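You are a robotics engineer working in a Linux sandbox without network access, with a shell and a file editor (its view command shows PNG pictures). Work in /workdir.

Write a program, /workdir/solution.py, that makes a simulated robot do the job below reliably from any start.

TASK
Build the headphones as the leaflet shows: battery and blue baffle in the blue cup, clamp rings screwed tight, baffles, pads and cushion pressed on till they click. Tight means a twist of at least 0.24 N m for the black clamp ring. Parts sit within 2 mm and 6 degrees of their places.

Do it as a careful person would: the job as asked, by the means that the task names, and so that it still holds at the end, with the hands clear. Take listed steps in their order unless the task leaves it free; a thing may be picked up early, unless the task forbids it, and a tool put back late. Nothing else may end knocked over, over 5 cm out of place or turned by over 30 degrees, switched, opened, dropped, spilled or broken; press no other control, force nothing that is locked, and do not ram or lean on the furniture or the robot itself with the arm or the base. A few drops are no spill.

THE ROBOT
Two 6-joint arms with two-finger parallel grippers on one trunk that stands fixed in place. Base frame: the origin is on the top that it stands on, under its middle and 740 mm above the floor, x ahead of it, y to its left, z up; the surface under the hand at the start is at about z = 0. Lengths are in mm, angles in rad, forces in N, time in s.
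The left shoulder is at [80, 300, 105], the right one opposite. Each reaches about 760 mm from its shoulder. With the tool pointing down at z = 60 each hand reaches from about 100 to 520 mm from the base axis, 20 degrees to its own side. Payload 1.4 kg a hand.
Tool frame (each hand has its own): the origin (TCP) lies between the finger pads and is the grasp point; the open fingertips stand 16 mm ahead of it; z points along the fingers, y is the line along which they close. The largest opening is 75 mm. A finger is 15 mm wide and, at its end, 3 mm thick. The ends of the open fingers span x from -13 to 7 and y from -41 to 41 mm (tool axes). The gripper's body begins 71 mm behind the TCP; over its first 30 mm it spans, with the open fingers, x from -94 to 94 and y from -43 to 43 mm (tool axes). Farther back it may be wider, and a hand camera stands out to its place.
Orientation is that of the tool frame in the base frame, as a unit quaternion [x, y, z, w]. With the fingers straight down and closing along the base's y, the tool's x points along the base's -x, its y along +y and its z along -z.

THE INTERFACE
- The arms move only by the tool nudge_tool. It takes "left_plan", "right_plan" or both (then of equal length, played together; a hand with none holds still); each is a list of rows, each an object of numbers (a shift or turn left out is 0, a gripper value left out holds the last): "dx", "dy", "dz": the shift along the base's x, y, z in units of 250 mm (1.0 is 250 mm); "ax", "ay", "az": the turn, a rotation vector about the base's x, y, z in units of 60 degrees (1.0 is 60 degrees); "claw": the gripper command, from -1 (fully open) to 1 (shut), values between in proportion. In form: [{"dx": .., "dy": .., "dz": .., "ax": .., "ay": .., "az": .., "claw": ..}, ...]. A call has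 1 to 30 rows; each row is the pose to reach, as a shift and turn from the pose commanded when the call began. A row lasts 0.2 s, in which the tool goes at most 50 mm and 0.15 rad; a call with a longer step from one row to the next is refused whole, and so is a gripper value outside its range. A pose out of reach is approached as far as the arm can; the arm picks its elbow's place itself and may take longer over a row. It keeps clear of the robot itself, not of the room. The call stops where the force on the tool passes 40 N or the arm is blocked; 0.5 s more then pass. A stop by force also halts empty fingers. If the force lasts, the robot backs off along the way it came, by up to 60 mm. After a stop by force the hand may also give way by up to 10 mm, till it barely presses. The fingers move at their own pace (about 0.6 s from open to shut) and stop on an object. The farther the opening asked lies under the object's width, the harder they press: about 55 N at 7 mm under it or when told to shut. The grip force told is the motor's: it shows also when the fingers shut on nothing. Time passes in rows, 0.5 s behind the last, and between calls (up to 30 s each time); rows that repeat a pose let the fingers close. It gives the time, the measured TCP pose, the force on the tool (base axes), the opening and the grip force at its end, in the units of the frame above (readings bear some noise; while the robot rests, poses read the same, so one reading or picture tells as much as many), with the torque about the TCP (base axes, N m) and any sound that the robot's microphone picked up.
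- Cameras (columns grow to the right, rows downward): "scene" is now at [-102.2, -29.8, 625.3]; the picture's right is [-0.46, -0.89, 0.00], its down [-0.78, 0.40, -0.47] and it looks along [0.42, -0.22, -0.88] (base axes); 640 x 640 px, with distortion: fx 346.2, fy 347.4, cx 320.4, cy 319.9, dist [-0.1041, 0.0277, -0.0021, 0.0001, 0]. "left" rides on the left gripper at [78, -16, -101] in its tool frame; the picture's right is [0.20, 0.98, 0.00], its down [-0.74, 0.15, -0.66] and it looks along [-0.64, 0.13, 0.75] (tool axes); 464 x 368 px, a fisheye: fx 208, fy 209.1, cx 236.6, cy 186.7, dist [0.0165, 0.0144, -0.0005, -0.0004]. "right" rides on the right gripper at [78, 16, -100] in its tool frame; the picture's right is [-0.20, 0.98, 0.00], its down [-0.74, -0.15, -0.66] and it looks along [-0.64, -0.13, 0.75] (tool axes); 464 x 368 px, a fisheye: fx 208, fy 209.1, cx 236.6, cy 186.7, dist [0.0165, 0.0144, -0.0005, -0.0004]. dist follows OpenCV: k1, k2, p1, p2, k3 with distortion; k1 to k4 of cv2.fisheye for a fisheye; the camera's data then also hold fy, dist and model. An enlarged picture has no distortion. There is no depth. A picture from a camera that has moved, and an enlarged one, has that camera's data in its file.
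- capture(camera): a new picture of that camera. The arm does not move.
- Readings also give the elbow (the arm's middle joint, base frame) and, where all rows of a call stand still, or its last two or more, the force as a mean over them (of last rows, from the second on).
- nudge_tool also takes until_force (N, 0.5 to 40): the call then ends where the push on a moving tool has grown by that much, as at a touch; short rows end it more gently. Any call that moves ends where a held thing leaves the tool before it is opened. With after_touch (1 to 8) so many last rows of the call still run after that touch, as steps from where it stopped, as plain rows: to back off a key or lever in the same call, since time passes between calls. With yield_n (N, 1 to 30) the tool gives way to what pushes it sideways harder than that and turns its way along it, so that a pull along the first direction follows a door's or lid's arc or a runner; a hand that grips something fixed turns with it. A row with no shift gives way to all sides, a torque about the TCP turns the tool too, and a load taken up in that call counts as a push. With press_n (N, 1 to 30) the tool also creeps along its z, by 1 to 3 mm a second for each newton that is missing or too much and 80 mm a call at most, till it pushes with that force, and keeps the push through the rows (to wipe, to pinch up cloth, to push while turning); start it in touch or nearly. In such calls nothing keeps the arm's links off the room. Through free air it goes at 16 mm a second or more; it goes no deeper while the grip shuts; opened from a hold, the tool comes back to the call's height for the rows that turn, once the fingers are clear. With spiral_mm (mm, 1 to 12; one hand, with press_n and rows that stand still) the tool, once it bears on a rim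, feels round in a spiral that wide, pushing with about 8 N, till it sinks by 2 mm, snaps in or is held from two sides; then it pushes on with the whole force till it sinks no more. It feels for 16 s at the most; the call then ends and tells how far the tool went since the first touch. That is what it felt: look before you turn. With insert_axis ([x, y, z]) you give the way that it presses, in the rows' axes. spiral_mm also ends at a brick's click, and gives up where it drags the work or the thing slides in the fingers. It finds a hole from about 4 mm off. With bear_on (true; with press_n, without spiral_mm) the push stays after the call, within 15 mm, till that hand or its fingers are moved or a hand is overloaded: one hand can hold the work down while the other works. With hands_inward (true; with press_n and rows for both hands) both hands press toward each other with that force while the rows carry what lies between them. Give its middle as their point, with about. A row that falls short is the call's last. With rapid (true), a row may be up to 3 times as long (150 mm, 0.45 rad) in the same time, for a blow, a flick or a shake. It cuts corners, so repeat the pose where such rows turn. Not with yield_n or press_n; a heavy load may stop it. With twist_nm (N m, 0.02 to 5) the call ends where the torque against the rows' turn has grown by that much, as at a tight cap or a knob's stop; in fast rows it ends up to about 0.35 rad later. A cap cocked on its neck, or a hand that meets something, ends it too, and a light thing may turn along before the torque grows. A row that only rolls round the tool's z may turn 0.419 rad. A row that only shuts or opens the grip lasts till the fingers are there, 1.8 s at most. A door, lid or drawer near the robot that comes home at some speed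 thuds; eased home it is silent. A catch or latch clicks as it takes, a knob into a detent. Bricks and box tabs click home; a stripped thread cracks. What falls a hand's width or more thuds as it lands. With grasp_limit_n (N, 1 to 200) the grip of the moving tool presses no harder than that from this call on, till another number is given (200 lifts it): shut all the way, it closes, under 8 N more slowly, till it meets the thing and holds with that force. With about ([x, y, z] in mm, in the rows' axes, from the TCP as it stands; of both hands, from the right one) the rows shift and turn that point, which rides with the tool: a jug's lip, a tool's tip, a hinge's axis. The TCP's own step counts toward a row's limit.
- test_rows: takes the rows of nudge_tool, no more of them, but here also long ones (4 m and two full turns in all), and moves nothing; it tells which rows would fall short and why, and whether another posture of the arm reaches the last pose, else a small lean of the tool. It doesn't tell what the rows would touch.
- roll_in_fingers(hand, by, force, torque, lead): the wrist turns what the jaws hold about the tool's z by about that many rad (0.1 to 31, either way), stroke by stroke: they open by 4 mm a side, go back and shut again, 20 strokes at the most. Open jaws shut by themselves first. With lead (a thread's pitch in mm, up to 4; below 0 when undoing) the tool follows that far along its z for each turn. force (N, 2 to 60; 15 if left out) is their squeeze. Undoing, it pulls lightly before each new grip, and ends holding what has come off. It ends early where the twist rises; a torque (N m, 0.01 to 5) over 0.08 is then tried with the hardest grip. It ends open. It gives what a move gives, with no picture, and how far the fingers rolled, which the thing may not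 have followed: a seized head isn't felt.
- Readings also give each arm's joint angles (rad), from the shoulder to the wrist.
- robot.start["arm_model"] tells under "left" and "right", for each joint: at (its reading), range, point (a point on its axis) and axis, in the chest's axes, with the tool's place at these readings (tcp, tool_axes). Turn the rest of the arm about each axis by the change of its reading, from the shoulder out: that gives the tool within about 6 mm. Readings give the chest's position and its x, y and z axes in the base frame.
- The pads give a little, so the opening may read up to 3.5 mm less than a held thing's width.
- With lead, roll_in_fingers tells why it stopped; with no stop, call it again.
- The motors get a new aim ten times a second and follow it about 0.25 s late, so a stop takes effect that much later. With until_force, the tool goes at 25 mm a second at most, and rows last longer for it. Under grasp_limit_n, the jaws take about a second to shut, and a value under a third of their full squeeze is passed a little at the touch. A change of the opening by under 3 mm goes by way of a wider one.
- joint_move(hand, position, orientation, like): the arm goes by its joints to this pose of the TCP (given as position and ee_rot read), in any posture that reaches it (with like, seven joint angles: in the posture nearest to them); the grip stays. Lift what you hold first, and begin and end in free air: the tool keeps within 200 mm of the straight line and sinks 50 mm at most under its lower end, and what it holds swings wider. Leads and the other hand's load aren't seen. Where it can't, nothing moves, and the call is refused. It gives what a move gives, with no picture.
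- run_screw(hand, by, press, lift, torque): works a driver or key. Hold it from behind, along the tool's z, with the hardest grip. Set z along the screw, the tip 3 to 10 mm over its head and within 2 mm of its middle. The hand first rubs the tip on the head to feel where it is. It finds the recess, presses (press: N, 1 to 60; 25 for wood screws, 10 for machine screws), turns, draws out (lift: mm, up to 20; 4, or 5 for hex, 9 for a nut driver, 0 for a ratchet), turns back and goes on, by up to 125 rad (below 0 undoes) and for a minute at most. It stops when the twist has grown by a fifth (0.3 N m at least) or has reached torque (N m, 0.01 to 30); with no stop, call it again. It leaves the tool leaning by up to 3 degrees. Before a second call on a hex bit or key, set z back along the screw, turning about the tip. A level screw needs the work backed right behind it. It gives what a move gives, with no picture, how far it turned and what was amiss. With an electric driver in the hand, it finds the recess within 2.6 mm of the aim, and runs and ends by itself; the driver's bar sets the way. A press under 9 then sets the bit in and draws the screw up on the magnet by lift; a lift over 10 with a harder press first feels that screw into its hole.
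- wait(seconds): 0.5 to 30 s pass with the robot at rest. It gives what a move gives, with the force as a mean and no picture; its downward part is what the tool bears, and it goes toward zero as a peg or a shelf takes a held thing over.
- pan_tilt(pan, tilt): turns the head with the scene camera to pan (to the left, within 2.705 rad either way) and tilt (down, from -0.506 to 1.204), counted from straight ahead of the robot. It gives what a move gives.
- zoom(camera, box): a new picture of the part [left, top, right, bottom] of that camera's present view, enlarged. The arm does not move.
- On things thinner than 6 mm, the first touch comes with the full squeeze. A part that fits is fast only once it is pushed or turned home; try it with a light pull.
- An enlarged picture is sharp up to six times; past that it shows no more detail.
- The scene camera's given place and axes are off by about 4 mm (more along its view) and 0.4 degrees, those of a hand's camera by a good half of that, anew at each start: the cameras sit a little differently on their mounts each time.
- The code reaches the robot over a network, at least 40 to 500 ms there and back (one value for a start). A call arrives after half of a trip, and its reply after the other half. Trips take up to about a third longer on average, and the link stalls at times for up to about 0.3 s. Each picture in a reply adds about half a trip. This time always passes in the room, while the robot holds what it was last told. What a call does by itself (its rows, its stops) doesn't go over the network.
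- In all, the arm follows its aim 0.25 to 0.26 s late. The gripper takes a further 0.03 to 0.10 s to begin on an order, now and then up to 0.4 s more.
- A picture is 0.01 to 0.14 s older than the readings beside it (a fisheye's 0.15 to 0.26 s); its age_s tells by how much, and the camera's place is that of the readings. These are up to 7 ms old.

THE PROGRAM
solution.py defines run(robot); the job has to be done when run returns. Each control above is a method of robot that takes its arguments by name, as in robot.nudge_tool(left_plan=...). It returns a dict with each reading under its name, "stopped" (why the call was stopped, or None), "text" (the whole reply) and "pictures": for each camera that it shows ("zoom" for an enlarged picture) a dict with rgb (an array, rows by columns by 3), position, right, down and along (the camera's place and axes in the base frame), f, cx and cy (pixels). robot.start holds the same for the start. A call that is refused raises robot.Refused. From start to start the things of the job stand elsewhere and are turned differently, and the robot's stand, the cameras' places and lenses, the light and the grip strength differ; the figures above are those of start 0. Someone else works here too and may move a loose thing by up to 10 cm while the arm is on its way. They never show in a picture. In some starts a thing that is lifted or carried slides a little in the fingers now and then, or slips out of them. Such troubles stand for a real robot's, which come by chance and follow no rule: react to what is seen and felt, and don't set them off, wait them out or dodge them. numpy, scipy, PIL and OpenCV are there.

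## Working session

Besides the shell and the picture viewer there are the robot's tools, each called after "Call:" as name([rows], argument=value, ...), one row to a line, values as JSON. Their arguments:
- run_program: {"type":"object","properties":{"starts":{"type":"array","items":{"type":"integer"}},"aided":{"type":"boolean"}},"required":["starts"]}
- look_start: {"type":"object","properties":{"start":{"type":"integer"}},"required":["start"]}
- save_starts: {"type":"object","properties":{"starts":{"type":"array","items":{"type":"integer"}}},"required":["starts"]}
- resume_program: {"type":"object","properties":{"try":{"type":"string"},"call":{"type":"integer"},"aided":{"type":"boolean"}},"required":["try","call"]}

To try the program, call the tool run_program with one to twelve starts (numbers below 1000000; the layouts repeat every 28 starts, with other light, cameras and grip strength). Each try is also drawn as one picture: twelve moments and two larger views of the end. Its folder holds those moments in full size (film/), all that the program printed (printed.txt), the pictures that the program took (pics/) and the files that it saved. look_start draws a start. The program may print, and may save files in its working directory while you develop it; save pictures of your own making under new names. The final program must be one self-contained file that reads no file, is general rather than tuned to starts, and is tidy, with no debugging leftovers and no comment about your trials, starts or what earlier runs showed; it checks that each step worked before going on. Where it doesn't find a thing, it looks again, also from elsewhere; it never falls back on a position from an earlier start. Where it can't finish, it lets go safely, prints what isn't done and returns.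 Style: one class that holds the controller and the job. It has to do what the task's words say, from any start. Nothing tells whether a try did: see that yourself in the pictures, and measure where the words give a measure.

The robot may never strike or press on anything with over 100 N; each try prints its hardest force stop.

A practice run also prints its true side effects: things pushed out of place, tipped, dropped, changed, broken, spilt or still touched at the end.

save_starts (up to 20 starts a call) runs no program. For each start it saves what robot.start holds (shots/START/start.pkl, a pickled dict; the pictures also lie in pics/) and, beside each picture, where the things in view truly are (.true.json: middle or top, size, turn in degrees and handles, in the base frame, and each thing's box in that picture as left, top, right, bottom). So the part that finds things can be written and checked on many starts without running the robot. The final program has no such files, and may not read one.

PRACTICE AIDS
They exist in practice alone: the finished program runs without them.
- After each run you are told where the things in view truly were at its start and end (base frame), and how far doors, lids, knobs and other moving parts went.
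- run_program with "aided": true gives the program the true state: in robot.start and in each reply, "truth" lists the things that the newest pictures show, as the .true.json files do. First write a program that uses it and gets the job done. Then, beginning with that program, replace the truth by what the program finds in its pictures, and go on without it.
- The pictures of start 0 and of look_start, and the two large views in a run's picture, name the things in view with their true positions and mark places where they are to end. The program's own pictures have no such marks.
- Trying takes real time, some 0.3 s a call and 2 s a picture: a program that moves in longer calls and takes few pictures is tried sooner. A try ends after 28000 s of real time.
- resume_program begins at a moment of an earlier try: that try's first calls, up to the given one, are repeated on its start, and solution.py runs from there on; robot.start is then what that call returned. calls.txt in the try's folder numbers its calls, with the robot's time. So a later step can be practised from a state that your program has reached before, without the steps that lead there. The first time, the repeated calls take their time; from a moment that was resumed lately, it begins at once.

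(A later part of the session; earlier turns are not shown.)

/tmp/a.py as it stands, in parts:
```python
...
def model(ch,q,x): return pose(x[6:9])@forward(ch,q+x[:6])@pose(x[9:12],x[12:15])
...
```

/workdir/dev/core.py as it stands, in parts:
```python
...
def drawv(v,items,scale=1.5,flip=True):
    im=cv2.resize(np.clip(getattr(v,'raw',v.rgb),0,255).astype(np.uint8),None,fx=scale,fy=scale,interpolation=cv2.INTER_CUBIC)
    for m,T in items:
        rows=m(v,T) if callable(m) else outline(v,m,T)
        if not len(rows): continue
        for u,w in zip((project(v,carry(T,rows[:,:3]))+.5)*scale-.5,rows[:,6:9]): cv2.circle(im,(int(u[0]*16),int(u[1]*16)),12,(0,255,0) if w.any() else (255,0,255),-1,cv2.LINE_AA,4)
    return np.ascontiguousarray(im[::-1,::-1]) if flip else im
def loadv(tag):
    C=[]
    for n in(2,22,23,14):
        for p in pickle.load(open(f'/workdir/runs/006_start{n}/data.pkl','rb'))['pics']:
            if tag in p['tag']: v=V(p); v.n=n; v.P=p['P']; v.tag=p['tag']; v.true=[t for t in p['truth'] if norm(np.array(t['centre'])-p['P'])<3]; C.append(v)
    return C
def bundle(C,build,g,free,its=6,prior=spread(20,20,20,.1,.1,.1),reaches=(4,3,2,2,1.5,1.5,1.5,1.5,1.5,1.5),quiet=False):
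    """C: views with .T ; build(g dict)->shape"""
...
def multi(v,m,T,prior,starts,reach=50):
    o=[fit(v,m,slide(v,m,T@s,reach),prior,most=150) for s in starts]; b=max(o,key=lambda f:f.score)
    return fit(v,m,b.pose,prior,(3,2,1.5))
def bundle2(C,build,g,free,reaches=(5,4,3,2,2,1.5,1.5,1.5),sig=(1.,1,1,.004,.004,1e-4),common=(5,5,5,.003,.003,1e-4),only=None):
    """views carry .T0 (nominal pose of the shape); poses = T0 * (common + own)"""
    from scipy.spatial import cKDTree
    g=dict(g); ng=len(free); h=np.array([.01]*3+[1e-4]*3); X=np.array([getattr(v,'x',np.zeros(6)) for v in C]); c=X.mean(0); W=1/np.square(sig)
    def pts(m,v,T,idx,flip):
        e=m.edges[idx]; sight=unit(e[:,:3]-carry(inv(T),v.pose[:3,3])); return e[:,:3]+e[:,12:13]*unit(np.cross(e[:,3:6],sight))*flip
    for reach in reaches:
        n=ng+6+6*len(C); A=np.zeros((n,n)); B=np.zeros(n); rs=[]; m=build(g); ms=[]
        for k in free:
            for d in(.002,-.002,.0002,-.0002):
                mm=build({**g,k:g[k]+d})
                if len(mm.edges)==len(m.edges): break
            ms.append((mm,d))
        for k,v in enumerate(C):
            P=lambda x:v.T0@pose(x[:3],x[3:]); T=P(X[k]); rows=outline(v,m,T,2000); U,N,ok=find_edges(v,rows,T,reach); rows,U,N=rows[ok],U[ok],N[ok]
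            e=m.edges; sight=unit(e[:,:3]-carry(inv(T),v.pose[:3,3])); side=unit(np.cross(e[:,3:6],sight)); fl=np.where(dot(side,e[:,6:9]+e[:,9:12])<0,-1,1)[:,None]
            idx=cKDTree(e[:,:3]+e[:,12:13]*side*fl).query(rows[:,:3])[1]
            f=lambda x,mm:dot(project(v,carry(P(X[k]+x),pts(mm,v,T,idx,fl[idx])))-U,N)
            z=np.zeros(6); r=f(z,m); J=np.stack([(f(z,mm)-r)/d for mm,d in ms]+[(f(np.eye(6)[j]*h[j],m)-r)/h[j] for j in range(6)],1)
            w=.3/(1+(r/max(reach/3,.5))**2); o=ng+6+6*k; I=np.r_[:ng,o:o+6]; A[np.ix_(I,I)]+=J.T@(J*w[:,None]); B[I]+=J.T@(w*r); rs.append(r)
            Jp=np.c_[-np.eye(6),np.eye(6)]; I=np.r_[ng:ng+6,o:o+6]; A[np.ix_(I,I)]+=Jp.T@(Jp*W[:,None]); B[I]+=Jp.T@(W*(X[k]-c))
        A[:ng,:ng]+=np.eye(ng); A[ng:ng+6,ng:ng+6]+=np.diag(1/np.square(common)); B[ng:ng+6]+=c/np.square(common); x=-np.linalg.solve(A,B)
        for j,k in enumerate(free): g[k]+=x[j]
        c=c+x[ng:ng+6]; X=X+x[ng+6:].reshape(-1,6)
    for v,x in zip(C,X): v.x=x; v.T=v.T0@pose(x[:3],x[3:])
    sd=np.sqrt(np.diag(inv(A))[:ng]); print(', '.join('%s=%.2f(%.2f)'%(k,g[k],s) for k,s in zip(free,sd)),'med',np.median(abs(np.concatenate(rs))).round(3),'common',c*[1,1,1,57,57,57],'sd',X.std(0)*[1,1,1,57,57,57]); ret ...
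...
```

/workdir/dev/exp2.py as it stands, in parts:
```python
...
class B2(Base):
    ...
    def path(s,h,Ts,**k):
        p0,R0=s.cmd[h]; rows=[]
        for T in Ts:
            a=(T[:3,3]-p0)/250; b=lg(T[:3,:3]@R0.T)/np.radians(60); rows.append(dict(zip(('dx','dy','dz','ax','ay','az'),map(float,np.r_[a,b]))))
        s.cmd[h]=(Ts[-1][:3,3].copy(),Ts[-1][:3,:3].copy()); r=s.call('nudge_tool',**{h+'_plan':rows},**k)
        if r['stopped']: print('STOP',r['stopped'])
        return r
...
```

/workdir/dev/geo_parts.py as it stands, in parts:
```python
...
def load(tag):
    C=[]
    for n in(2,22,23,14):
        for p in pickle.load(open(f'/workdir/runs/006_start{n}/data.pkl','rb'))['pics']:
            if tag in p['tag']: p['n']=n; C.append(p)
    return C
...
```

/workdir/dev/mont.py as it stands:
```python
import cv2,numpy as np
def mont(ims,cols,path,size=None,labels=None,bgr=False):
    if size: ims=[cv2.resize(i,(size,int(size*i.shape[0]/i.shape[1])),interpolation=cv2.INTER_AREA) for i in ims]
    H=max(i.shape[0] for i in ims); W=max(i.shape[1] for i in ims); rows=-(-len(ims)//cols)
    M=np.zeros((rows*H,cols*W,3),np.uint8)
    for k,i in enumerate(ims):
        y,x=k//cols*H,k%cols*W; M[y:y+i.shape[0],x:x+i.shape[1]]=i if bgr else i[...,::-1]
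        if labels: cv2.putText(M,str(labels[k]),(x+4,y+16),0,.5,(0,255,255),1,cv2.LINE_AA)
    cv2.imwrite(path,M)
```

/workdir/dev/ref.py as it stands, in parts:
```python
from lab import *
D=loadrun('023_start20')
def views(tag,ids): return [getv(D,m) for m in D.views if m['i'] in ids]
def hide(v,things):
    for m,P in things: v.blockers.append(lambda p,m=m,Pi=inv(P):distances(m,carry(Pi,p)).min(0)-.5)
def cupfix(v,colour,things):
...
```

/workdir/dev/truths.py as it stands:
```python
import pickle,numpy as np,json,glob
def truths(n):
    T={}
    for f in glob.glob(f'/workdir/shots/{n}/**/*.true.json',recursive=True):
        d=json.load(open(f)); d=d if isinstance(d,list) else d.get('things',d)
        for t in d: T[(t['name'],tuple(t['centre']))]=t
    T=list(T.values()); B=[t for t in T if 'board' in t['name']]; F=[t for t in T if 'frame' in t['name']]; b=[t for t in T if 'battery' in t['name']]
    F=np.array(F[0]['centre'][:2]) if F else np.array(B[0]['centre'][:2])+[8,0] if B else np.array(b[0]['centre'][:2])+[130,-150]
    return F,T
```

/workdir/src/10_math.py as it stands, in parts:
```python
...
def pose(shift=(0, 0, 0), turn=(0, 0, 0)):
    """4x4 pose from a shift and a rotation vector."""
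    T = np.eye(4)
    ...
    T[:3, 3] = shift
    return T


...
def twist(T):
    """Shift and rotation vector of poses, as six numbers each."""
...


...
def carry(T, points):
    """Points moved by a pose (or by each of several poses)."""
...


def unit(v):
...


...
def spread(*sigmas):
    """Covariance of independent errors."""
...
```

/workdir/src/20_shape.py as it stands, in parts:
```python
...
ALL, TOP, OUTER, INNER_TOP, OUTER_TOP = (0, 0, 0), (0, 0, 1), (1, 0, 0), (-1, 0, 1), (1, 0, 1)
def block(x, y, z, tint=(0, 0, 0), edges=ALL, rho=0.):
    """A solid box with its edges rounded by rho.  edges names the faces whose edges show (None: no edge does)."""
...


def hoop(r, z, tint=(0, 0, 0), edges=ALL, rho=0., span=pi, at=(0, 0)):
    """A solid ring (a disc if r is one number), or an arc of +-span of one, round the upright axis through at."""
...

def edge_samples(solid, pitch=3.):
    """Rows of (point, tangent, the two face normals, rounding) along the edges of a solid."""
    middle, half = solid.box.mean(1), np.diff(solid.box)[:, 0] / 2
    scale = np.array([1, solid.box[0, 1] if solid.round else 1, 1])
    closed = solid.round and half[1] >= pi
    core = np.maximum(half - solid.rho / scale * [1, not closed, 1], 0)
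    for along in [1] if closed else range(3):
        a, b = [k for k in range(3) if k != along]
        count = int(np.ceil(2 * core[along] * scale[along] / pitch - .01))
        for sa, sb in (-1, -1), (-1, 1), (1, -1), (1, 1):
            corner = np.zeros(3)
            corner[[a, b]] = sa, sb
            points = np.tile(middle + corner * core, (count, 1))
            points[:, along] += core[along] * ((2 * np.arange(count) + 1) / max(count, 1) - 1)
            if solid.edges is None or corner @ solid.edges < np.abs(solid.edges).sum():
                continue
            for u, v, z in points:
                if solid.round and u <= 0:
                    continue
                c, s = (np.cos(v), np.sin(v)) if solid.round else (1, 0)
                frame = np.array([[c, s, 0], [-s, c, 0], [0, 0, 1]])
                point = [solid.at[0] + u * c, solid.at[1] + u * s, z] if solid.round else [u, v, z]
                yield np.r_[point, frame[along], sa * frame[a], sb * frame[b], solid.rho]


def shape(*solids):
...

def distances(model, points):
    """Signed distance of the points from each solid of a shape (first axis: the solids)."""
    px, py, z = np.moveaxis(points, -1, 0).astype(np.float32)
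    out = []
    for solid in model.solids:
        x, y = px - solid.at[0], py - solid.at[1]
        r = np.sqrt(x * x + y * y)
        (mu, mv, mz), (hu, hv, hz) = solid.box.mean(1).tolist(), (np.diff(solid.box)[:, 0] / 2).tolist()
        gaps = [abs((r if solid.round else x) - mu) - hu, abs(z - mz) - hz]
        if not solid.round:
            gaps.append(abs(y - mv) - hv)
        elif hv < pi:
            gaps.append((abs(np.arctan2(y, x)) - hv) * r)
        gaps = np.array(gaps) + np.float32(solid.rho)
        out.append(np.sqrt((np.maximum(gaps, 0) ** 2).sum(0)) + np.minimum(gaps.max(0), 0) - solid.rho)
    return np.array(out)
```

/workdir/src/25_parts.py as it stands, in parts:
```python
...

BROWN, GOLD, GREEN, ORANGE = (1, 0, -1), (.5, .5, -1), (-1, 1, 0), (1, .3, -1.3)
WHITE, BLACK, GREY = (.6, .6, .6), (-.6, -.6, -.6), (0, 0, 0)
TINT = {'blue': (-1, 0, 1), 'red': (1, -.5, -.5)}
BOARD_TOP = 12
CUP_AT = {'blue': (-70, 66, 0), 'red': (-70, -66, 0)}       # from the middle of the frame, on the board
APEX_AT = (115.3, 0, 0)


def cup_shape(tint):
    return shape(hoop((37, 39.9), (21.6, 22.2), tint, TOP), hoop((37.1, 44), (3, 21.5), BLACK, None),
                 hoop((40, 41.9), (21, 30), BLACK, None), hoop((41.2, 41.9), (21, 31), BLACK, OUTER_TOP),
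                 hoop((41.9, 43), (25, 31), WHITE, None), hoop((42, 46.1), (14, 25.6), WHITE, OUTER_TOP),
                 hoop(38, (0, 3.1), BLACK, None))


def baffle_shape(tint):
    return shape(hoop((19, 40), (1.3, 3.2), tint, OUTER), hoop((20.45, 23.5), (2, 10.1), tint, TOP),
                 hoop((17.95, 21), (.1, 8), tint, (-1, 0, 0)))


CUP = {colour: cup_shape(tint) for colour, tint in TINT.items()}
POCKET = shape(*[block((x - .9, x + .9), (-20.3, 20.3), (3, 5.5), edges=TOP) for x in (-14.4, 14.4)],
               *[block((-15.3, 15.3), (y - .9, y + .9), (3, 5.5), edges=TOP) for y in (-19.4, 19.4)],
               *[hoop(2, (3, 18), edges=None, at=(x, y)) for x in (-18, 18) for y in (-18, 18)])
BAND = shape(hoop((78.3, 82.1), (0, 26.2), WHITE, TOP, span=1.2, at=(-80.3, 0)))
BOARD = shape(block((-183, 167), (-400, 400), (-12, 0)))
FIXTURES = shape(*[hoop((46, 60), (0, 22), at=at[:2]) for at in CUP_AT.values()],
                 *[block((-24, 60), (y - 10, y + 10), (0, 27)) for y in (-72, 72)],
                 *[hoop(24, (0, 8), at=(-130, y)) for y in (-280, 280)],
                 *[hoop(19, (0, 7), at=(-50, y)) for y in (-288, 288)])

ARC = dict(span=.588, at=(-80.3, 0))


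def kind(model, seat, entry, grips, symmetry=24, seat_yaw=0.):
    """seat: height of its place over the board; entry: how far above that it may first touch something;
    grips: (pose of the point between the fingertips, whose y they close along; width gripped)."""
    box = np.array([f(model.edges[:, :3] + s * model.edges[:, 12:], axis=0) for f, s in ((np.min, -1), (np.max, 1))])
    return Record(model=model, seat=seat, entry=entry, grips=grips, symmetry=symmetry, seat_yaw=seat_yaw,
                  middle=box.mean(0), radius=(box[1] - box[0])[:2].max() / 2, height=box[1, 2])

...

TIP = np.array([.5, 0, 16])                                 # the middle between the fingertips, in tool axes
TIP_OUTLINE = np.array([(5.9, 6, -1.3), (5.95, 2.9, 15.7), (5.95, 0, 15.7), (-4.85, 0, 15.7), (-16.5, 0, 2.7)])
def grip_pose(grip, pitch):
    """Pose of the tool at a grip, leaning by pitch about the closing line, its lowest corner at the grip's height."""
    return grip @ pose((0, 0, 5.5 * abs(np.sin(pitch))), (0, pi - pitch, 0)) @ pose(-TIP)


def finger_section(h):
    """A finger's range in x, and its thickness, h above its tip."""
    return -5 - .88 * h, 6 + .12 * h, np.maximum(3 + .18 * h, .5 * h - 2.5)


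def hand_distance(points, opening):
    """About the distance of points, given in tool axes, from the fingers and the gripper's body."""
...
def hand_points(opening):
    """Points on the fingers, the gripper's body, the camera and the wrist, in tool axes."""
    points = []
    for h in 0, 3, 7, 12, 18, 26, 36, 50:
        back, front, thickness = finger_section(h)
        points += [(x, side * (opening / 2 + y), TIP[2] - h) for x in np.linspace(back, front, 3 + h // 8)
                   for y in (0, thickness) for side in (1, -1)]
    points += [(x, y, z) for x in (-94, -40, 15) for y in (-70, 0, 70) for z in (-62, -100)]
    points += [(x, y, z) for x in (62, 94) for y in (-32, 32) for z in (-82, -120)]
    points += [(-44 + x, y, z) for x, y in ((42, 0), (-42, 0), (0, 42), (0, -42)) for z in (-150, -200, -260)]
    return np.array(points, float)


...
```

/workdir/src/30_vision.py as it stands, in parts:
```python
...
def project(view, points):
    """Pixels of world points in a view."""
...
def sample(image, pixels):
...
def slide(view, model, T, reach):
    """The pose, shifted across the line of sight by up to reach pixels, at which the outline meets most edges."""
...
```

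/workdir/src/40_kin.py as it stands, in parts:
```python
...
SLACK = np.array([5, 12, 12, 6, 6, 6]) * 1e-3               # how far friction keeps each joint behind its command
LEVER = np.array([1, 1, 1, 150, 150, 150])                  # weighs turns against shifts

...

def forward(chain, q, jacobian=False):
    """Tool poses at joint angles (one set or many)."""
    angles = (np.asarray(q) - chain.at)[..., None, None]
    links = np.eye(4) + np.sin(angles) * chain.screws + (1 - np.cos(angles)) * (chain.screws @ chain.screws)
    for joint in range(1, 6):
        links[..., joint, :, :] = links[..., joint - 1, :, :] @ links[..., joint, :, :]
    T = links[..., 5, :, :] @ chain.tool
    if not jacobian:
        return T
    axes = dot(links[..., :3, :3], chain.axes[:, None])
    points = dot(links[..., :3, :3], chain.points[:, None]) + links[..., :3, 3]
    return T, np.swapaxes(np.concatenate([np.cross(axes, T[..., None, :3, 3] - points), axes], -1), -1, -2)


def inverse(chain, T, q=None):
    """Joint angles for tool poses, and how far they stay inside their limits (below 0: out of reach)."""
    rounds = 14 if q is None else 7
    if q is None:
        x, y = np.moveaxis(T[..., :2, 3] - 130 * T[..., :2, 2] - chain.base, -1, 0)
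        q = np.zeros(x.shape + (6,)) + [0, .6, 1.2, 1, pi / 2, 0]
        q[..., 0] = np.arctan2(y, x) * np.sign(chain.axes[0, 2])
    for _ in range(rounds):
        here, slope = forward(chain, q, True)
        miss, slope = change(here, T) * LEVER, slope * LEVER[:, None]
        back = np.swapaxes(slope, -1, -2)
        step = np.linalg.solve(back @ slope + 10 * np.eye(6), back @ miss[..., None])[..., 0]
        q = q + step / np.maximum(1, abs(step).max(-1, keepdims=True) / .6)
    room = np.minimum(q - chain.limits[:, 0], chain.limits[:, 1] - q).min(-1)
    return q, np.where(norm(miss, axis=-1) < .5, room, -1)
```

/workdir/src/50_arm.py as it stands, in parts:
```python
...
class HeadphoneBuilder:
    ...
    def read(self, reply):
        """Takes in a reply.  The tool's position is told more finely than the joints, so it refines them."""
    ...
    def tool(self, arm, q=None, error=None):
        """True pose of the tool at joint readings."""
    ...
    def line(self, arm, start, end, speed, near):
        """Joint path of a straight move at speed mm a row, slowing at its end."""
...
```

View /tmp/a.png

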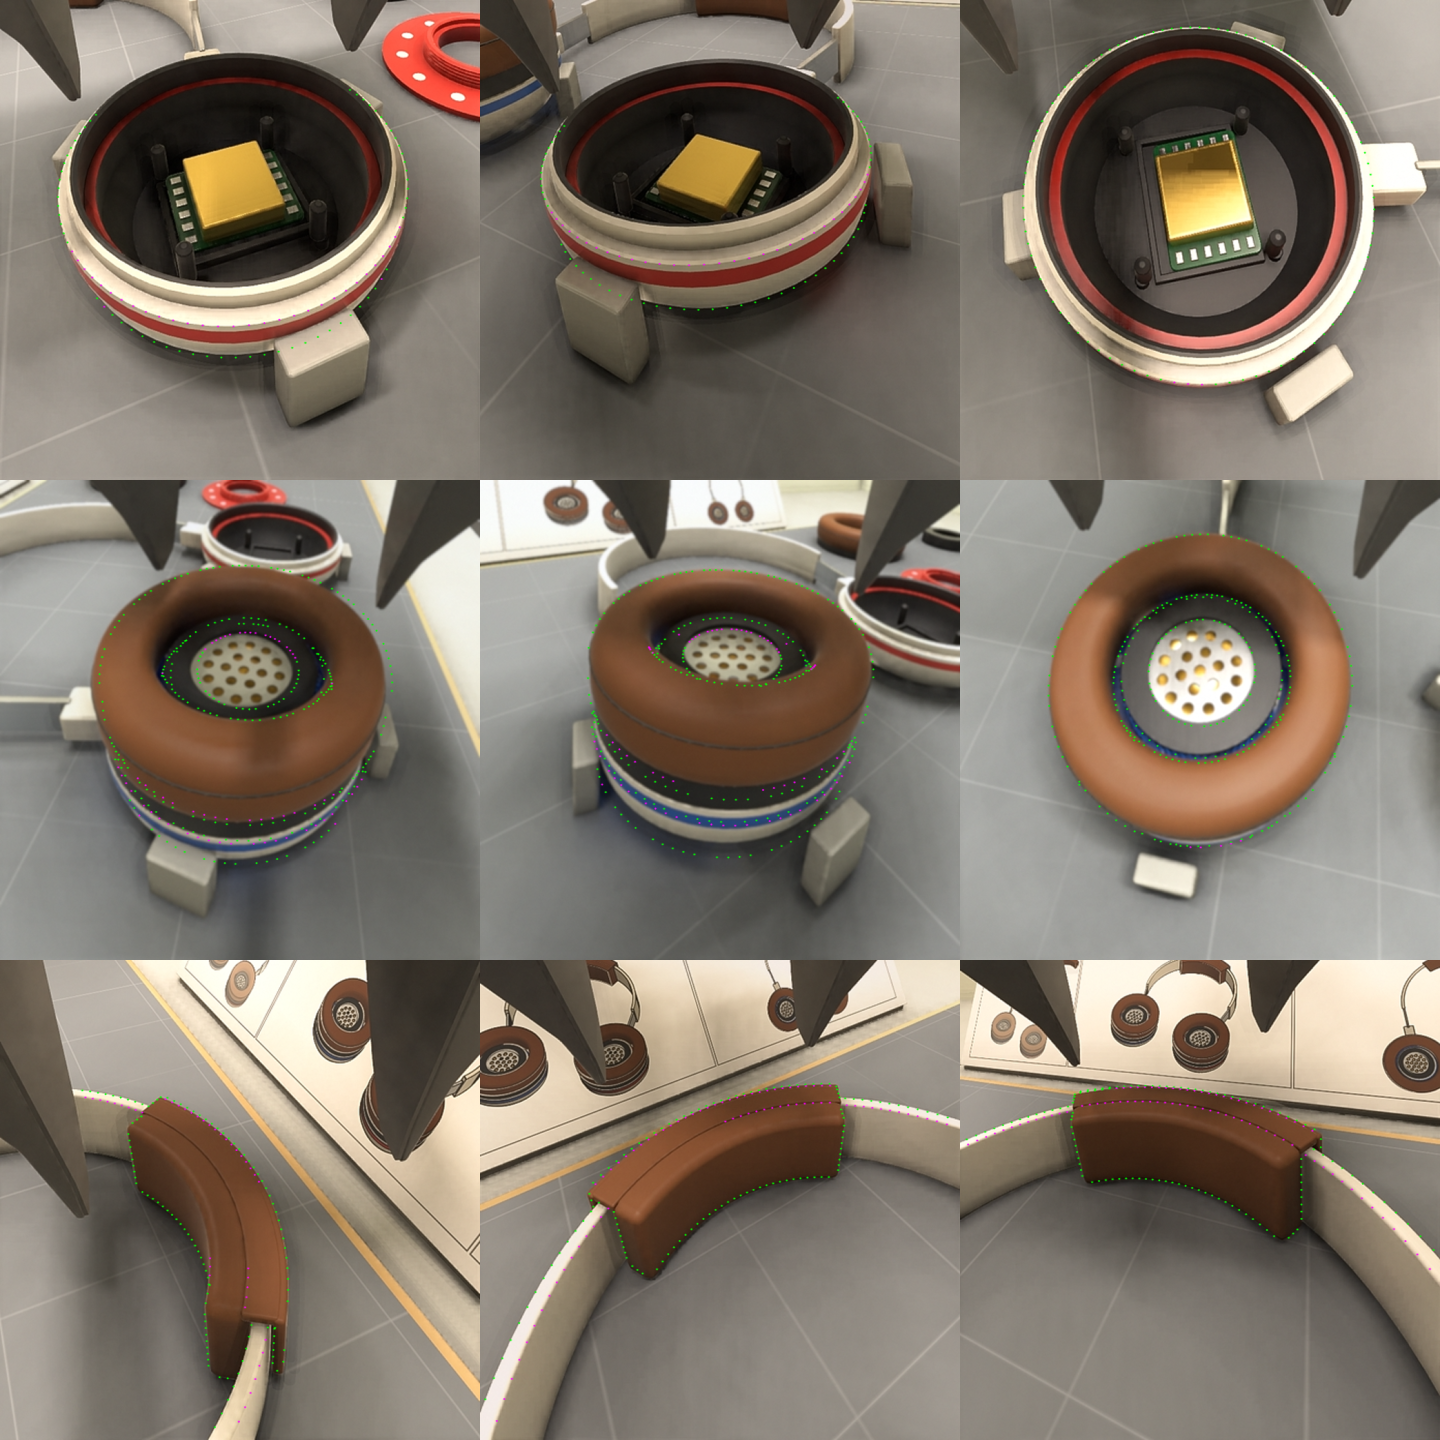

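```bash
cd /workdir/dev; cat > /tmp/m.py <<'E'
import sys; sys.path.insert(0,'/workdir/dev')
from ref import *
K=KINDS; C=views('module',[118,120,122,124,126])
for v in C: v.T0=cupfix(v,'red',[]).pose
cup=lambda g,t:[hoop((42,g['r']),(g['s1'],25.6),WHITE,None),hoop((42,g['r']+.02),(g['s0'],g['s1']),t,OUTER),hoop((42,g['r']-.05),(g['s0']-3,g['s0']),WHITE,None),hoop((30,41.9),(10,31),BLACK,None)]
g=bundle2(C,lambda g:shape(*cup(g,TINT['red'])),dict(s0=17,s1=22,r=46),['s0','s1','r'],sig=(.02,.02,.02,.0002,.0002,1e-4),common=(.01,.01,.01,.0002,.0002,1e-4))
ims=[drawv(v,[(shape(*cup(g,TINT['red'])),v.T)],1.5) for v in C[1:3]]; gc=dict(g)
C=views('pad',[42,44,46,48,50,52]); Cb=D.frame@pose(CUP_AT['blue'])
pad=lambda g:shape(hoop((g['ri'],g['ro']),(g['zb'],g['zt']),BROWN,rho=g['rho']),hoop((38,g['rb']),(g['z1'],42),BROWN,None),hoop((43,g['rb']),(g['z0'],g['z1']),BLACK,OUTER),*cup(gc,TINT['blue'])[:3],hoop((17.5,26.2),(41,42.2),BLACK,INNER_TOP),hoop(18,(30,40.2),WHITE,None))
g=dict(ri=29,ro=47,zb=31,zt=56,rho=9,rb=45,z1=33.5,z0=26)
for v in C: v.T0=Cb@pose([1,.5,0])
g=bundle2(C,pad,g,['ri','ro','zt','rho','rb','z1','zb','z0'],(8,6,5,4,3,2,2,1.5,1.5),sig=(.8,.8,.8,.003,.003,1e-4),common=(2,2,2,.003,.003,1e-4))
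ims+=[drawv(v,[(pad(g),v.T)],1.5) for v in C[2:4]]
mont(ims,4,'/tmp/a.png',400)
for name,m,g,free in(('battery',lambda g:shape(block((-18,18),(-g['b'],g['b']),(0,g['h']),rho=g['rho']),block((-18.02,g['o']),(-g['b']-.02,g['b']+.02),(0,g['h']+.02),ORANGE,None,g['rho']),block((-17,g['o']),(-12,12),(g['h']-.5,g['h']+.03),ORANGE,OUTER_TOP)),dict(b=13,h=9,rho=1.3,o=-12),['b','h','rho','o']),
  ('felt',lambda g:shape(hoop(22,(0,g['h']),GOLD,rho=g['rho'])),dict(h=8.2,rho=1.5),['h','rho'])):
    C=[]
    for v in loadv(name):
        t=v.true[0]; T=pose(t['centre'])@yaw(np.radians(t['yaw']))@pose([0,0,-4.5])
        if t['tilt']: continue
        f=multi(v,m(g),T,spread(10,10,10,.08,.08,.1),[yaw(a) for a in(-.1,0,.1)],120); v.T=f.pose; print('%.2f'%f.score,end=' ')
        if f.score>.5: C.append(v)
    bundle(C,m,g,free,8,spread(3,3,3,.03,.03,.03))
E
python3 /tmp/m.py 2>&1 | tail -8
```

```text
s0=17.01(0.25), s1=23.83(0.12), r=46.02(0.04) med 0.362 common [ 0. -0. -0.  0.  0.  0.] sd [0. 0. 0. 0. 0. 0.]
ri=30.09(0.71), ro=46.93(0.71), zt=58.49(0.13), rho=9.30(0.05), rb=46.14(0.09), z1=35.14(0.26), zb=32.00(0.21), z0=27.53(0.27) med 0.463 common [ 1.19 -0.44 -2.21  0.06  0.03  0.  ] sd [0.65 1.22 0.71 0.09 0.04 0.  ]
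0.81 0.63 0.67 0.72 b=13.13(0.04), h=7.73(0.25), rho=0.19(0.26), o=-12.71(0.09) med 0.157
1.00 0.98 0.98 0.98 0.98 1.00 0.98 1.00 h=7.05(0.57), rho=0.53(0.36) med 0.111
```

```bash
cd /workdir/dev; cat > /tmp/m.py <<'E'
import sys; sys.path.insert(0,'/workdir/dev')
from ref import *
C=views('module',[118,120,122,124,126])
for v in C: v.T=cupfix(v,'red',[]).pose
# unwrap outer wall r=46 on the near side: redness vs z
for v in C:
    c=carry(inv(v.T),v.pose[:3,3]); a0=np.arctan2(c[1],c[0]); out=[]
    for da in(-.9,-.5,0,.5,.9):
        z=np.arange(8,30,.1); P=np.c_[46*np.cos(a0+da)+0*z,46*np.sin(a0+da)+0*z,z]; s=sample(v.rgb,project(v,carry(v.T,P))[None])[0]; red=(s[:,0]-s[:,1])/s.sum(1); k=np.where(red>(red.max()+red.min())/2)[0]
        out.append('%.1f-%.1f'%(z[k[0]],z[k[-1]]))
    print('elev %.0f'%np.degrees(np.arctan2(c[2]-20,norm(c[:2])-46)),out)
C=views('pad',[44,46,48,50,52]); Cb=D.frame@pose(CUP_AT['blue'])
v=C[2]; cv2.imwrite('/tmp/a.png',cv2.resize(v.raw[::-1,::-1,::-1][130:600,100:560],None,fx=1.6,fy=1.6,interpolation=cv2.INTER_CUBIC))
E
python3 /tmp/m.py 2>&1 | tail -8
```

```text
elev 82 ['26.5-29.9', '14.8-24.2', '18.5-23.7', '15.1-23.8', '27.7-29.9']
elev 61 ['19.0-23.2', '20.0-23.5', '20.0-23.6', '20.0-23.5', '18.4-23.1']
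elev 48 ['19.9-23.4', '20.0-23.6', '20.1-23.7', '20.1-23.6', '20.1-23.5']
elev 86 ['26.3-29.9', '8.0-20.2', '14.6-23.7', '8.0-19.4', '25.1-29.9']
elev 72 ['14.9-20.8', '19.0-23.4', '19.9-23.3', '19.6-23.2', '17.3-24.2']
```

```bash
cd /workdir/dev; cat > /tmp/m.py <<'E'
import sys; sys.path.insert(0,'/workdir/dev')
from ref import *
cup=[hoop((42,46),(23.6,25.6),WHITE,None),hoop((42,46.02),(20,23.6),TINT['blue'],OUTER),hoop((42,45.95),(17,20),WHITE,None)]
C=views('pad',[42,44,46,48,50,52]); Cb=D.frame@pose(CUP_AT['blue'])
pad=lambda g:shape(hoop((g['ri'],g['ro']),(g['zb'],g['zt']),BROWN,rho=g['rho']),hoop((38,g['rb']-.1),(g['z1'],42),BROWN,None),hoop((43,g['rb']),(g['z0'],g['z1']),BLACK,OUTER),*cup,hoop((17.5,26.2),(41,42.2),BLACK,INNER_TOP),hoop(18,(30,40.2),WHITE,None))
import core; core.edge_samples.__defaults__=(2.1,)
for zt in (55,57):
    g=dict(ri=29,ro=47,zb=31,zt=zt,rho=8.8,rb=45.5,z1=33.5,z0=26)
    for v in C: v.T0=Cb@pose([1,.5,0]); v.x=twist(inv(v.T0)@fit(v,pad(g),slide(v,pad(g),v.T0,15),spread(2,2,2,.003,.003,1e-4),mean=v.T0).pose)
    g=bundle2(C,pad,g,['ri','ro','zt','rho','rb','z1','zb','z0'],(4,3,3,3,2,2,2,1.5,1.5),sig=(.8,.8,.8,.003,.003,1e-4),common=(2,2,2,.003,.003,1e-4))
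mont([drawv(v,[(pad(g),v.T)],1.5)[100:900,80:880] for v in C[2:4]],2,'/tmp/a.png',640)
E
sed -i "s/W=1\/np.square(sig)/W=1\/np.square(sig); g={k:x+.0137 for k,x in g.items()}/" core.py; python3 /tmp/m.py 2>&1 | tail -8
```

```text
ri=29.19(0.06), ro=47.15(0.06), zt=55.91(0.25), rho=7.58(0.42), rb=45.82(0.08), z1=33.78(0.20), zb=32.05(0.29), z0=26.13(0.22) med 0.312 common [ 0.96 -0.17  0.56  0.02 -0.08  0.  ] sd [0.66 0.88 0.62 0.05 0.04 0.  ]
ri=29.40(0.06), ro=47.39(0.07), zt=56.69(0.30), rho=7.80(0.46), rb=45.99(0.09), z1=34.21(0.21), zb=31.28(0.36), z0=26.45(0.24) med 0.364 common [ 1.12 -0.32 -0.64  0.05 -0.03  0.  ] sd [0.66 1.09 0.7  0.08 0.04 0.  ]
```

```bash
cd /workdir/dev
cat > /tmp/m.py <<'E'
import sys; sys.path.insert(0,'/workdir/dev')
from ref import *
from truths import truths
c=D.chains[0]; print(c.points,c.limits.T,c.tool[:3,3])
from collections import defaultdict
Z=defaultdict(set)
for n in range(28):
    F,T=truths(n)
    for t in T:
        d=np.array(t['centre'][:2])-F
        if not t['tilt'] and not any(k in t['name'] for k in('leaflet','board','frame')): Z[t['name']].add(int(t['centre'][2]))
        if 'driver' in t['name'] and norm(abs(d)-[130,280])<40: print(n,d,t['centre'][2],end='; ')
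        if 'leaflet' in t['name']: Z['leaf'].add((int(d[0]),int(d[1]),int(t['yaw'])))
print(dict(Z))
print([l['r']['text'][:400] for l in pickle.load(open('/workdir/runs/006_start7/data.pkl','rb')).get('log',[]) if l.get('c')=='test_rows'][:1])
E
python3 /tmp/m.py; grep -v "every row" ../runs/006_start7/reach.txt | cut -c1-330 | sed -n '1p;5p;20p'
```

```text
[[ 60.  300.   64.1]
 [ 80.  299.8 105. ]
 [192.7 298.8 343.8]
 [444.7 296.6 354.8]
 [483.  296.3 280.2]
 [442.9 296.4 245.5]] [[-2.58 -1.54  0.03 -1.54  0.03 -2.06]
 [ 3.02  2.06  3.05  1.54  3.11  2.06]] [396.7 295.6 115.3]
2 [  96. -276.] 20.0; 12 [ 126. -259.] 20.0; 15 [101. 291.] 20.0; {'pouch battery': {17}, 'radio module': {17, 5}, 'felt disc': {16, 4}, 'steel grille': {19}, 'blue baffle': {18, 6}, 'black clamp ring': {8, 20}, 'brown ear pad': {27, 15}, 'headband cushion': {16, 28}, 'gold driver': {8, 20}, 'red baffle': {18, 6}}
[]
-1.2 90 ["row 2, 3 (row 2: the arm would meet the robot's body; short by 54.0 mm and 0.0 rad; no clear posture reaches the last pose from here)", "row 2, 3 (row 2: the arm would meet the robot's body; short by 11.0 mm and 0.07 rad; no clear posture reaches the last pose from here; it does with th", "row 2, 3 (row 2: the arm woul
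```

```bash
cd /workdir; mkdir -p old && cp -r src old/src1 && cp -r dev old/dev1
python3 - <<'E'
import re
p='src/20_shape.py'; s=open(p).read()
a=s.index('def edge_samples'); b=s.index('def distances')
s=s[:a]+'''def edge_samples(solid, edges, pitch):
    """Rows of (point, tangent, the two face normals, rounding) along those edges of a solid."""
    middle, half = solid.box.mean(1), np.diff(solid.box)[:, 0] / 2
    scale = np.array([1, solid.box[0, 1] if solid.round else 1, 1])
    closed = solid.round and half[1] >= pi
    core = np.maximum(half - solid.rho / scale * [1, not closed, 1], 0)
    for along in [1] if closed else range(3):
        a, b = [k for k in range(3) if k != along]
        count = int(np.ceil(2 * core[along] * scale[along] / pitch - .01))
        for sa, sb in (-1, -1), (-1, 1), (1, -1), (1, 1):
            corner = np.zeros(3)
            corner[[a, b]] = sa, sb
            if edges is None or corner @ edges < np.abs(edges).sum():
                continue
            points = np.tile(middle + corner * core, (count, 1))
            points[:, along] += core[along] * ((2 * np.arange(count) + 1) / max(count, 1) - 1)
            for u, v, z in points:
                if solid.round and u <= 0:
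                    continue
                c, s = (np.cos(v), np.sin(v)) if solid.round else (1, 0)
                frame = np.array([[c, s, 0], [-s, c, 0], [0, 0, 1]])
                point = [solid.at[0] + u * c, solid.at[1] + u * s, z] if solid.round else [u, v, z]
                yield np.r_[point, frame[along], sa * frame[a], sb * frame[b], solid.rho]


def bounds(solid):
    """x, y, radius and top of an upright cylinder round a solid."""
    if solid.round:
        return *solid.at, solid.box[0, 1], solid.box[2, 1]
    return *solid.box.mean(1)[:2], norm(np.diff(solid.box)[:2]) / 2, solid.box[2, 1]


def shape(*solids):
    edges = np.array([row for solid in solids for row in edge_samples(solid, solid.edges, 3)]).reshape(-1, 13)
    cylinders = np.array([bounds(solid) for solid in solids])
    return Record(solids=solids, edges=edges, tints=np.array([solid.tint for solid in solids], float),
                  cylinders=cylinders, reach=(norm(cylinders[:, :2], axis=1) + cylinders[:, 2]).max())


def skin(model):
    """Points all over the edges of a shape."""
    rows = np.array([row for solid in model.solids for row in edge_samples(solid, ALL, 5)])
    return np.vstack([rows[:, :3] + rows[:, 12:] * face for face in (rows[:, 6:9], rows[:, 9:12])])


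def raised(model, height, with_edges):
    """The solids of a shape, set higher."""
    return [Record(**{**vars(solid), 'box': solid.box + [[0], [0], [height]],
                      'edges': solid.edges if with_edges else None}) for solid in model.solids]


'''+s[b:]
open(p,'w').write(s)

p='src/25_parts.py'; s=open(p).read()
a=s.index('BROWN, GOLD'); b=s.index('TIP = np.array')
s=s[:a]+'''BROWN, GOLD, GREEN, ORANGE = (1, 0, -1), (.5, .5, -1), (-1, 1, 0), (1, .3, -1.3)
WHITE, BLACK, GREY = (.6, .6, .6), (-.6, -.6, -.6), (0, 0, 0)
TINT = {'blue': (-1, 0, 1), 'red': (1, -.5, -.5)}

# The places where parts go, from the middle of the headphone frame on top of the board.
PLACES = {'blue': pose((-70, 66, 0)), 'red': pose((-70, -66, 0)), 'band': pose((115.2, 0, 0))}
BOARD_TOP = 12


def cup_shape(tint):
    return shape(hoop((37, 39.9), (21.6, 22.2), tint, TOP), hoop((37.1, 44), (3, 21.5), BLACK, None),
                 hoop((40, 41.9), (21, 30), BLACK, None), hoop((41.2, 41.9), (21, 31), BLACK, OUTER_TOP),
                 hoop((41.9, 43), (25, 31), WHITE, None), hoop((42, 46.05), (17, 25.6), WHITE, OUTER_TOP),
                 hoop((45, 46.1), (20, 23.6), tint, (1, 0, -1)), hoop(38, (0, 3.1), BLACK, None))


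def baffle_shape(tint):
    return shape(hoop((19, 40), (1.3, 3.2), tint, OUTER), hoop((20.45, 23.5), (2, 10.1), tint, TOP),
                 hoop((17.95, 21), (.1, 8), tint, (-1, 0, 0)))


BARE = {'blue': cup_shape(TINT['blue']), 'red': cup_shape(TINT['red']),
        'band': shape(hoop((78.3, 82.1), (0, 27.8), WHITE, TOP, span=1.2, at=(-80.3, 0)))}
POCKET = shape(*[block((x - .9, x + .9), (-20.3, 20.3), (3, 5.5), edges=None) for x in (-14.4, 14.4)],
               *[block((-15.3, 15.3), (y - .9, y + .9), (3, 5.5), edges=None) for y in (-19.4, 19.4)],
               *[hoop(2, (3, 18), edges=None, at=(x, y)) for x in (-18, 18) for y in (-18, 18)])
GROUND = shape(block((-183, 167), (-400, 400), (-12, 0), edges=None),
               *[hoop(22.5, (-12, 4), edges=None, at=(-50, y)) for y in (-288, 288)])
FIXTURES = shape(*[hoop((46, 60), (0, 22), edges=None, at=(-70, y)) for y in (-66, 66)],
                 *[block((-24, 62), (y - 12, y + 12), (0, 28), edges=None) for y in (-72, 72)],
                 *[hoop(24, (0, 8), edges=None, at=(-130, y)) for y in (-280, 280)])
ROOM = shape(block((-900, 900), (-900, -600), (-12, 900), edges=None),
             block((-20, 900), (645, 900), (-12, 900), edges=None))
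LEAFLET, LEAFLET_AT = shape(block((0, 99), (-212, 220), (0, 300), edges=None)), pose((173, 0, -12), (0, .47, 0))


def kind(model, tint, seat, entry, grips, symmetry=24, seat_yaw=0., clicks=False, leans=(0,)):
    """seat: the height of its place over the board; entry: how far above that it meets the rim it has to pass;
    grips: (pose of the point between the fingertips, whose y they close along; width gripped);
    symmetry: in how many turns it is the same; leans: the angles about its y at which it lies still."""
    points = skin(model)
    low, high = points.min(0), points.max(0)
    return Record(model=model, tint=tint, seat=pose((0, 0, seat), (0, 0, seat_yaw)), entry=entry, grips=grips,
                  symmetry=symmetry, clicks=clicks, leans=leans, skin=points, middle=(low + high) / 2,
                  radius=(high - low)[:2].max() / 2, height=high[2])


def across(widths, height):
    """Grips through the middle of a part: along its y, then each a quarter turn on."""
    return [(pose((0, 0, height)) @ yaw(k * pi / 2), width) for k, width in enumerate(widths)]


def along_arc(radius, height, turns, width):
    """Grips at three points of the cushion's arc."""
    return [(pose((-80.3, 0, height)) @ yaw(angle) @ pose((radius, 0, 0)) @ turn, width)
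            for angle in (0, -.3, .3) for turn in turns]


ARC = dict(span=.584, at=(-80.3, 0))
KINDS = {
    'battery': kind(shape(block((-18, 18), (-13, 13), (0, 9), rho=1.3),
                          block((-18.02, -12.4), (-13.02, 13.02), (0, 9.02), ORANGE, None, 1.3),
                          block((-17, -12.4), (-12, 12), (8.5, 9.03), ORANGE, OUTER_TOP)),
                    WHITE, 3.1, 2.4, across((26, 36, 26, 36), 4), 1, -pi / 2),
    'module': kind(shape(block((-18, 18), (-13.05, 13.05), (0, 2.4), GREEN, rho=1.1),
                         block((-12, 12), (-12, 12), (1.4, 9.2), GOLD, rho=1.1)),
                   GOLD, 3.1, 2.4, across((24, 24), 4.2), 2, -pi / 2),
    'felt': kind(shape(hoop(22, (0, 7.8), GOLD, rho=1.1)), GOLD, 12.1, 6, across([44], 2)),
    'blue baffle': kind(baffle_shape(TINT['blue']), TINT['blue'], 22.2, 9, across([47], 4.8), clicks=True),
    'red baffle': kind(baffle_shape(TINT['red']), TINT['red'], 22.2, 9, across([47], 4.8), clicks=True),
    'driver': kind(shape(hoop((18.05, 19.35), (6, 16.2), BLACK, OUTER, .65), hoop(17.95, (9, 15), GOLD, TOP),
                         hoop((18, 19), (10, 16.2), BLACK, INNER_TOP), hoop(18.5, (6.2, 9), BLACK, None),
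                         hoop(15, (0, 6.2), GOLD, None)), GOLD, 23.6, 3, across([40], 11)),
    'grille': kind(shape(hoop(22.1, (0, 5.3))), WHITE, 34.9, 5, across([45], 0)),
    'ring': kind(shape(hoop((24, 26.8), (0, 14.2), BLACK, (1, 0, -1)), hoop((17.5, 26.2), (14, 15.1), BLACK, TOP)),
                 BLACK, 27.1, 13, across([54], 5)),
    'pad': kind(shape(hoop((29.2, 47.15), (5.8, 29.7), BROWN, rho=7.6), hoop((38, 45.7), (7.7, 16), BROWN, None),
                      hoop((43.5, 45.8), (0, 7.7), edges=OUTER)),
                BROWN, 26, 7, [(pose((0, y, 18.5)), 19) for y in (38.2, -38.2)], clicks=True),
    'cushion': kind(shape(hoop((67.3, 77.8), (0, 30.2), BROWN, rho=2.1, **ARC),
                          hoop((83.9, 86.5), (7.8, 31), BROWN, rho=.9, **ARC),
                          hoop((76.8, 85.5), (28, 31), BROWN, TOP, .9, **ARC)),
                    BROWN, 0, 20, along_arc(76.9, 19, (yaw(pi / 2), yaw(-pi / 2)), 20)
                    + along_arc(72.5, 15.5, [pose(turn=(0, -pi / 2, 0)) @ yaw(k * pi / 2) for k in (1, -1)], 31),
                    1, clicks=True, leans=(0, .73, pi / 2)),
}

STEPS = [('battery', 'blue'), ('module', 'red'), ('felt', 'red'), ('felt', 'blue'), ('blue baffle', 'blue'),
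         ('red baffle', 'red'), ('driver', 'red'), ('driver', 'blue'), ('grille', 'blue'), ('grille', 'red'),
         ('ring', 'red'), ('ring', 'blue'), ('pad', 'blue'), ('pad', 'red'), ('cushion', 'band')]

'''+s[b:]
s=s.replace('''    return grip @ pose((0, 0, 5.5 * abs(np.sin(pitch))), (0, pi - pitch, 0)) @ pose(-TIP)
''','''    return grip @ pose((0, 0, 5.5 * abs(np.sin(pitch))), (0, pi - pitch, 0)) @ pose(-TIP)


def backed_off(T, distance):
    """Tool poses moved up, square to the closing line."""
    T = T.copy()
    T[..., :3, 3] += distance * unit([0, 0, 1] - T[..., :3, 1] * T[..., 2:3, 1])
    return T
''').replace("for y in (-70, 0, 70) for z in (-62, -100)]","for y in (-46, 0, 46) for z in (-55, -100)]")
open(p,'w').write(s)

p='src/40_kin.py'; s=open(p).read()
s=s.replace("LEVER = np","STIFFNESS = np.array([90, 90, 90, 10, 10, 10]) * 1e3        # of the joints, in N mm a rad\nLEVER = np")
a=s.index('def forward'); b=s.index('def inverse')
s=s[:a]+'''def link_poses(chain, q):
    angles = (np.asarray(q) - chain.at)[..., None, None]
    links = np.eye(4) + np.sin(angles) * chain.screws + (1 - np.cos(angles)) * (chain.screws @ chain.screws)
    for joint in range(1, 6):
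        links[..., joint, :, :] = links[..., joint - 1, :, :] @ links[..., joint, :, :]
    return links, dot(links[..., :3, :3], chain.points[:, None]) + links[..., :3, 3]


def forward(chain, q, jacobian=False):
    """Tool poses at joint angles (one set or many)."""
    links, points = link_poses(chain, q)
    T = links[..., 5, :, :] @ chain.tool
    if not jacobian:
        return T
    axes = dot(links[..., :3, :3], chain.axes[:, None])
    return T, np.swapaxes(np.concatenate([np.cross(axes, T[..., None, :3, 3] - points), axes], -1), -1, -2)


def skeleton(chain, q):
    """Points along the middle of an arm's links."""
    points = link_poses(chain, q)[1]
    return np.concatenate([points[..., :-1, :] + share * np.diff(points, axis=-2) for share in np.arange(1, 7) / 6], -2)


'''+s[b:]
open(p,'w').write(s)
E
cat > /tmp/t.py <<'E'
import sys; sys.path.insert(0,'/workdir/dev')
from core import *
for n,K in KINDS.items(): print(n,len(K.skin),K.middle,K.radius,K.height)
g=KINDS['cushion'].grips
for G,w in g[:2]+g[6:8]: print(w,G[:3].T.round(2).tolist())
E
python3 /tmp/t.py
```

```text
battery 232 [-0.01  0.    4.52] 18.009999999999998 9.030000000000001
module 200 [0.  0.  4.6] 18.0 9.2
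felt 112 [0.  0.  3.9] 21.861668617651333 7.799999999999999
blue baffle 864 [0.04 0.   5.1 ] 39.98102878853464 10.1
red baffle 864 [0.04 0.   5.1 ] 39.98102878853464 10.1
driver 656 [0.08 0.   8.1 ] 19.31181719508706 16.2
grille 112 [0.   0.   2.65] 21.961039838640662 5.3
ring 536 [0.   0.   7.55] 26.799999999999997 15.100000000000001
pad 1408 [ 0.    0.   14.85] 47.08538256367815 29.700000000000003
cushion 600 [-8.5  0.  15.5] 47.20727102484843 31.0
20 [[0.0, 1.0, 0.0], [-1.0, 0.0, 0.0], [0.0, 0.0, 1.0], [-3.4, 0.0, 19.0]]
20 [[0.0, -1.0, 0.0], [1.0, 0.0, 0.0], [0.0, 0.0, 1.0], [-3.4, 0.0, 19.0]]
31 [[0.0, 1.0, 0.0], [-0.0, 0.0, -1.0], [-1.0, 0.0, 0.0], [-7.8, 0.0, 15.5]]
31 [[0.0, -1.0, 0.0], [0.0, 0.0, 1.0], [-1.0, 0.0, 0.0], [-7.8, 0.0, 15.5]]
```

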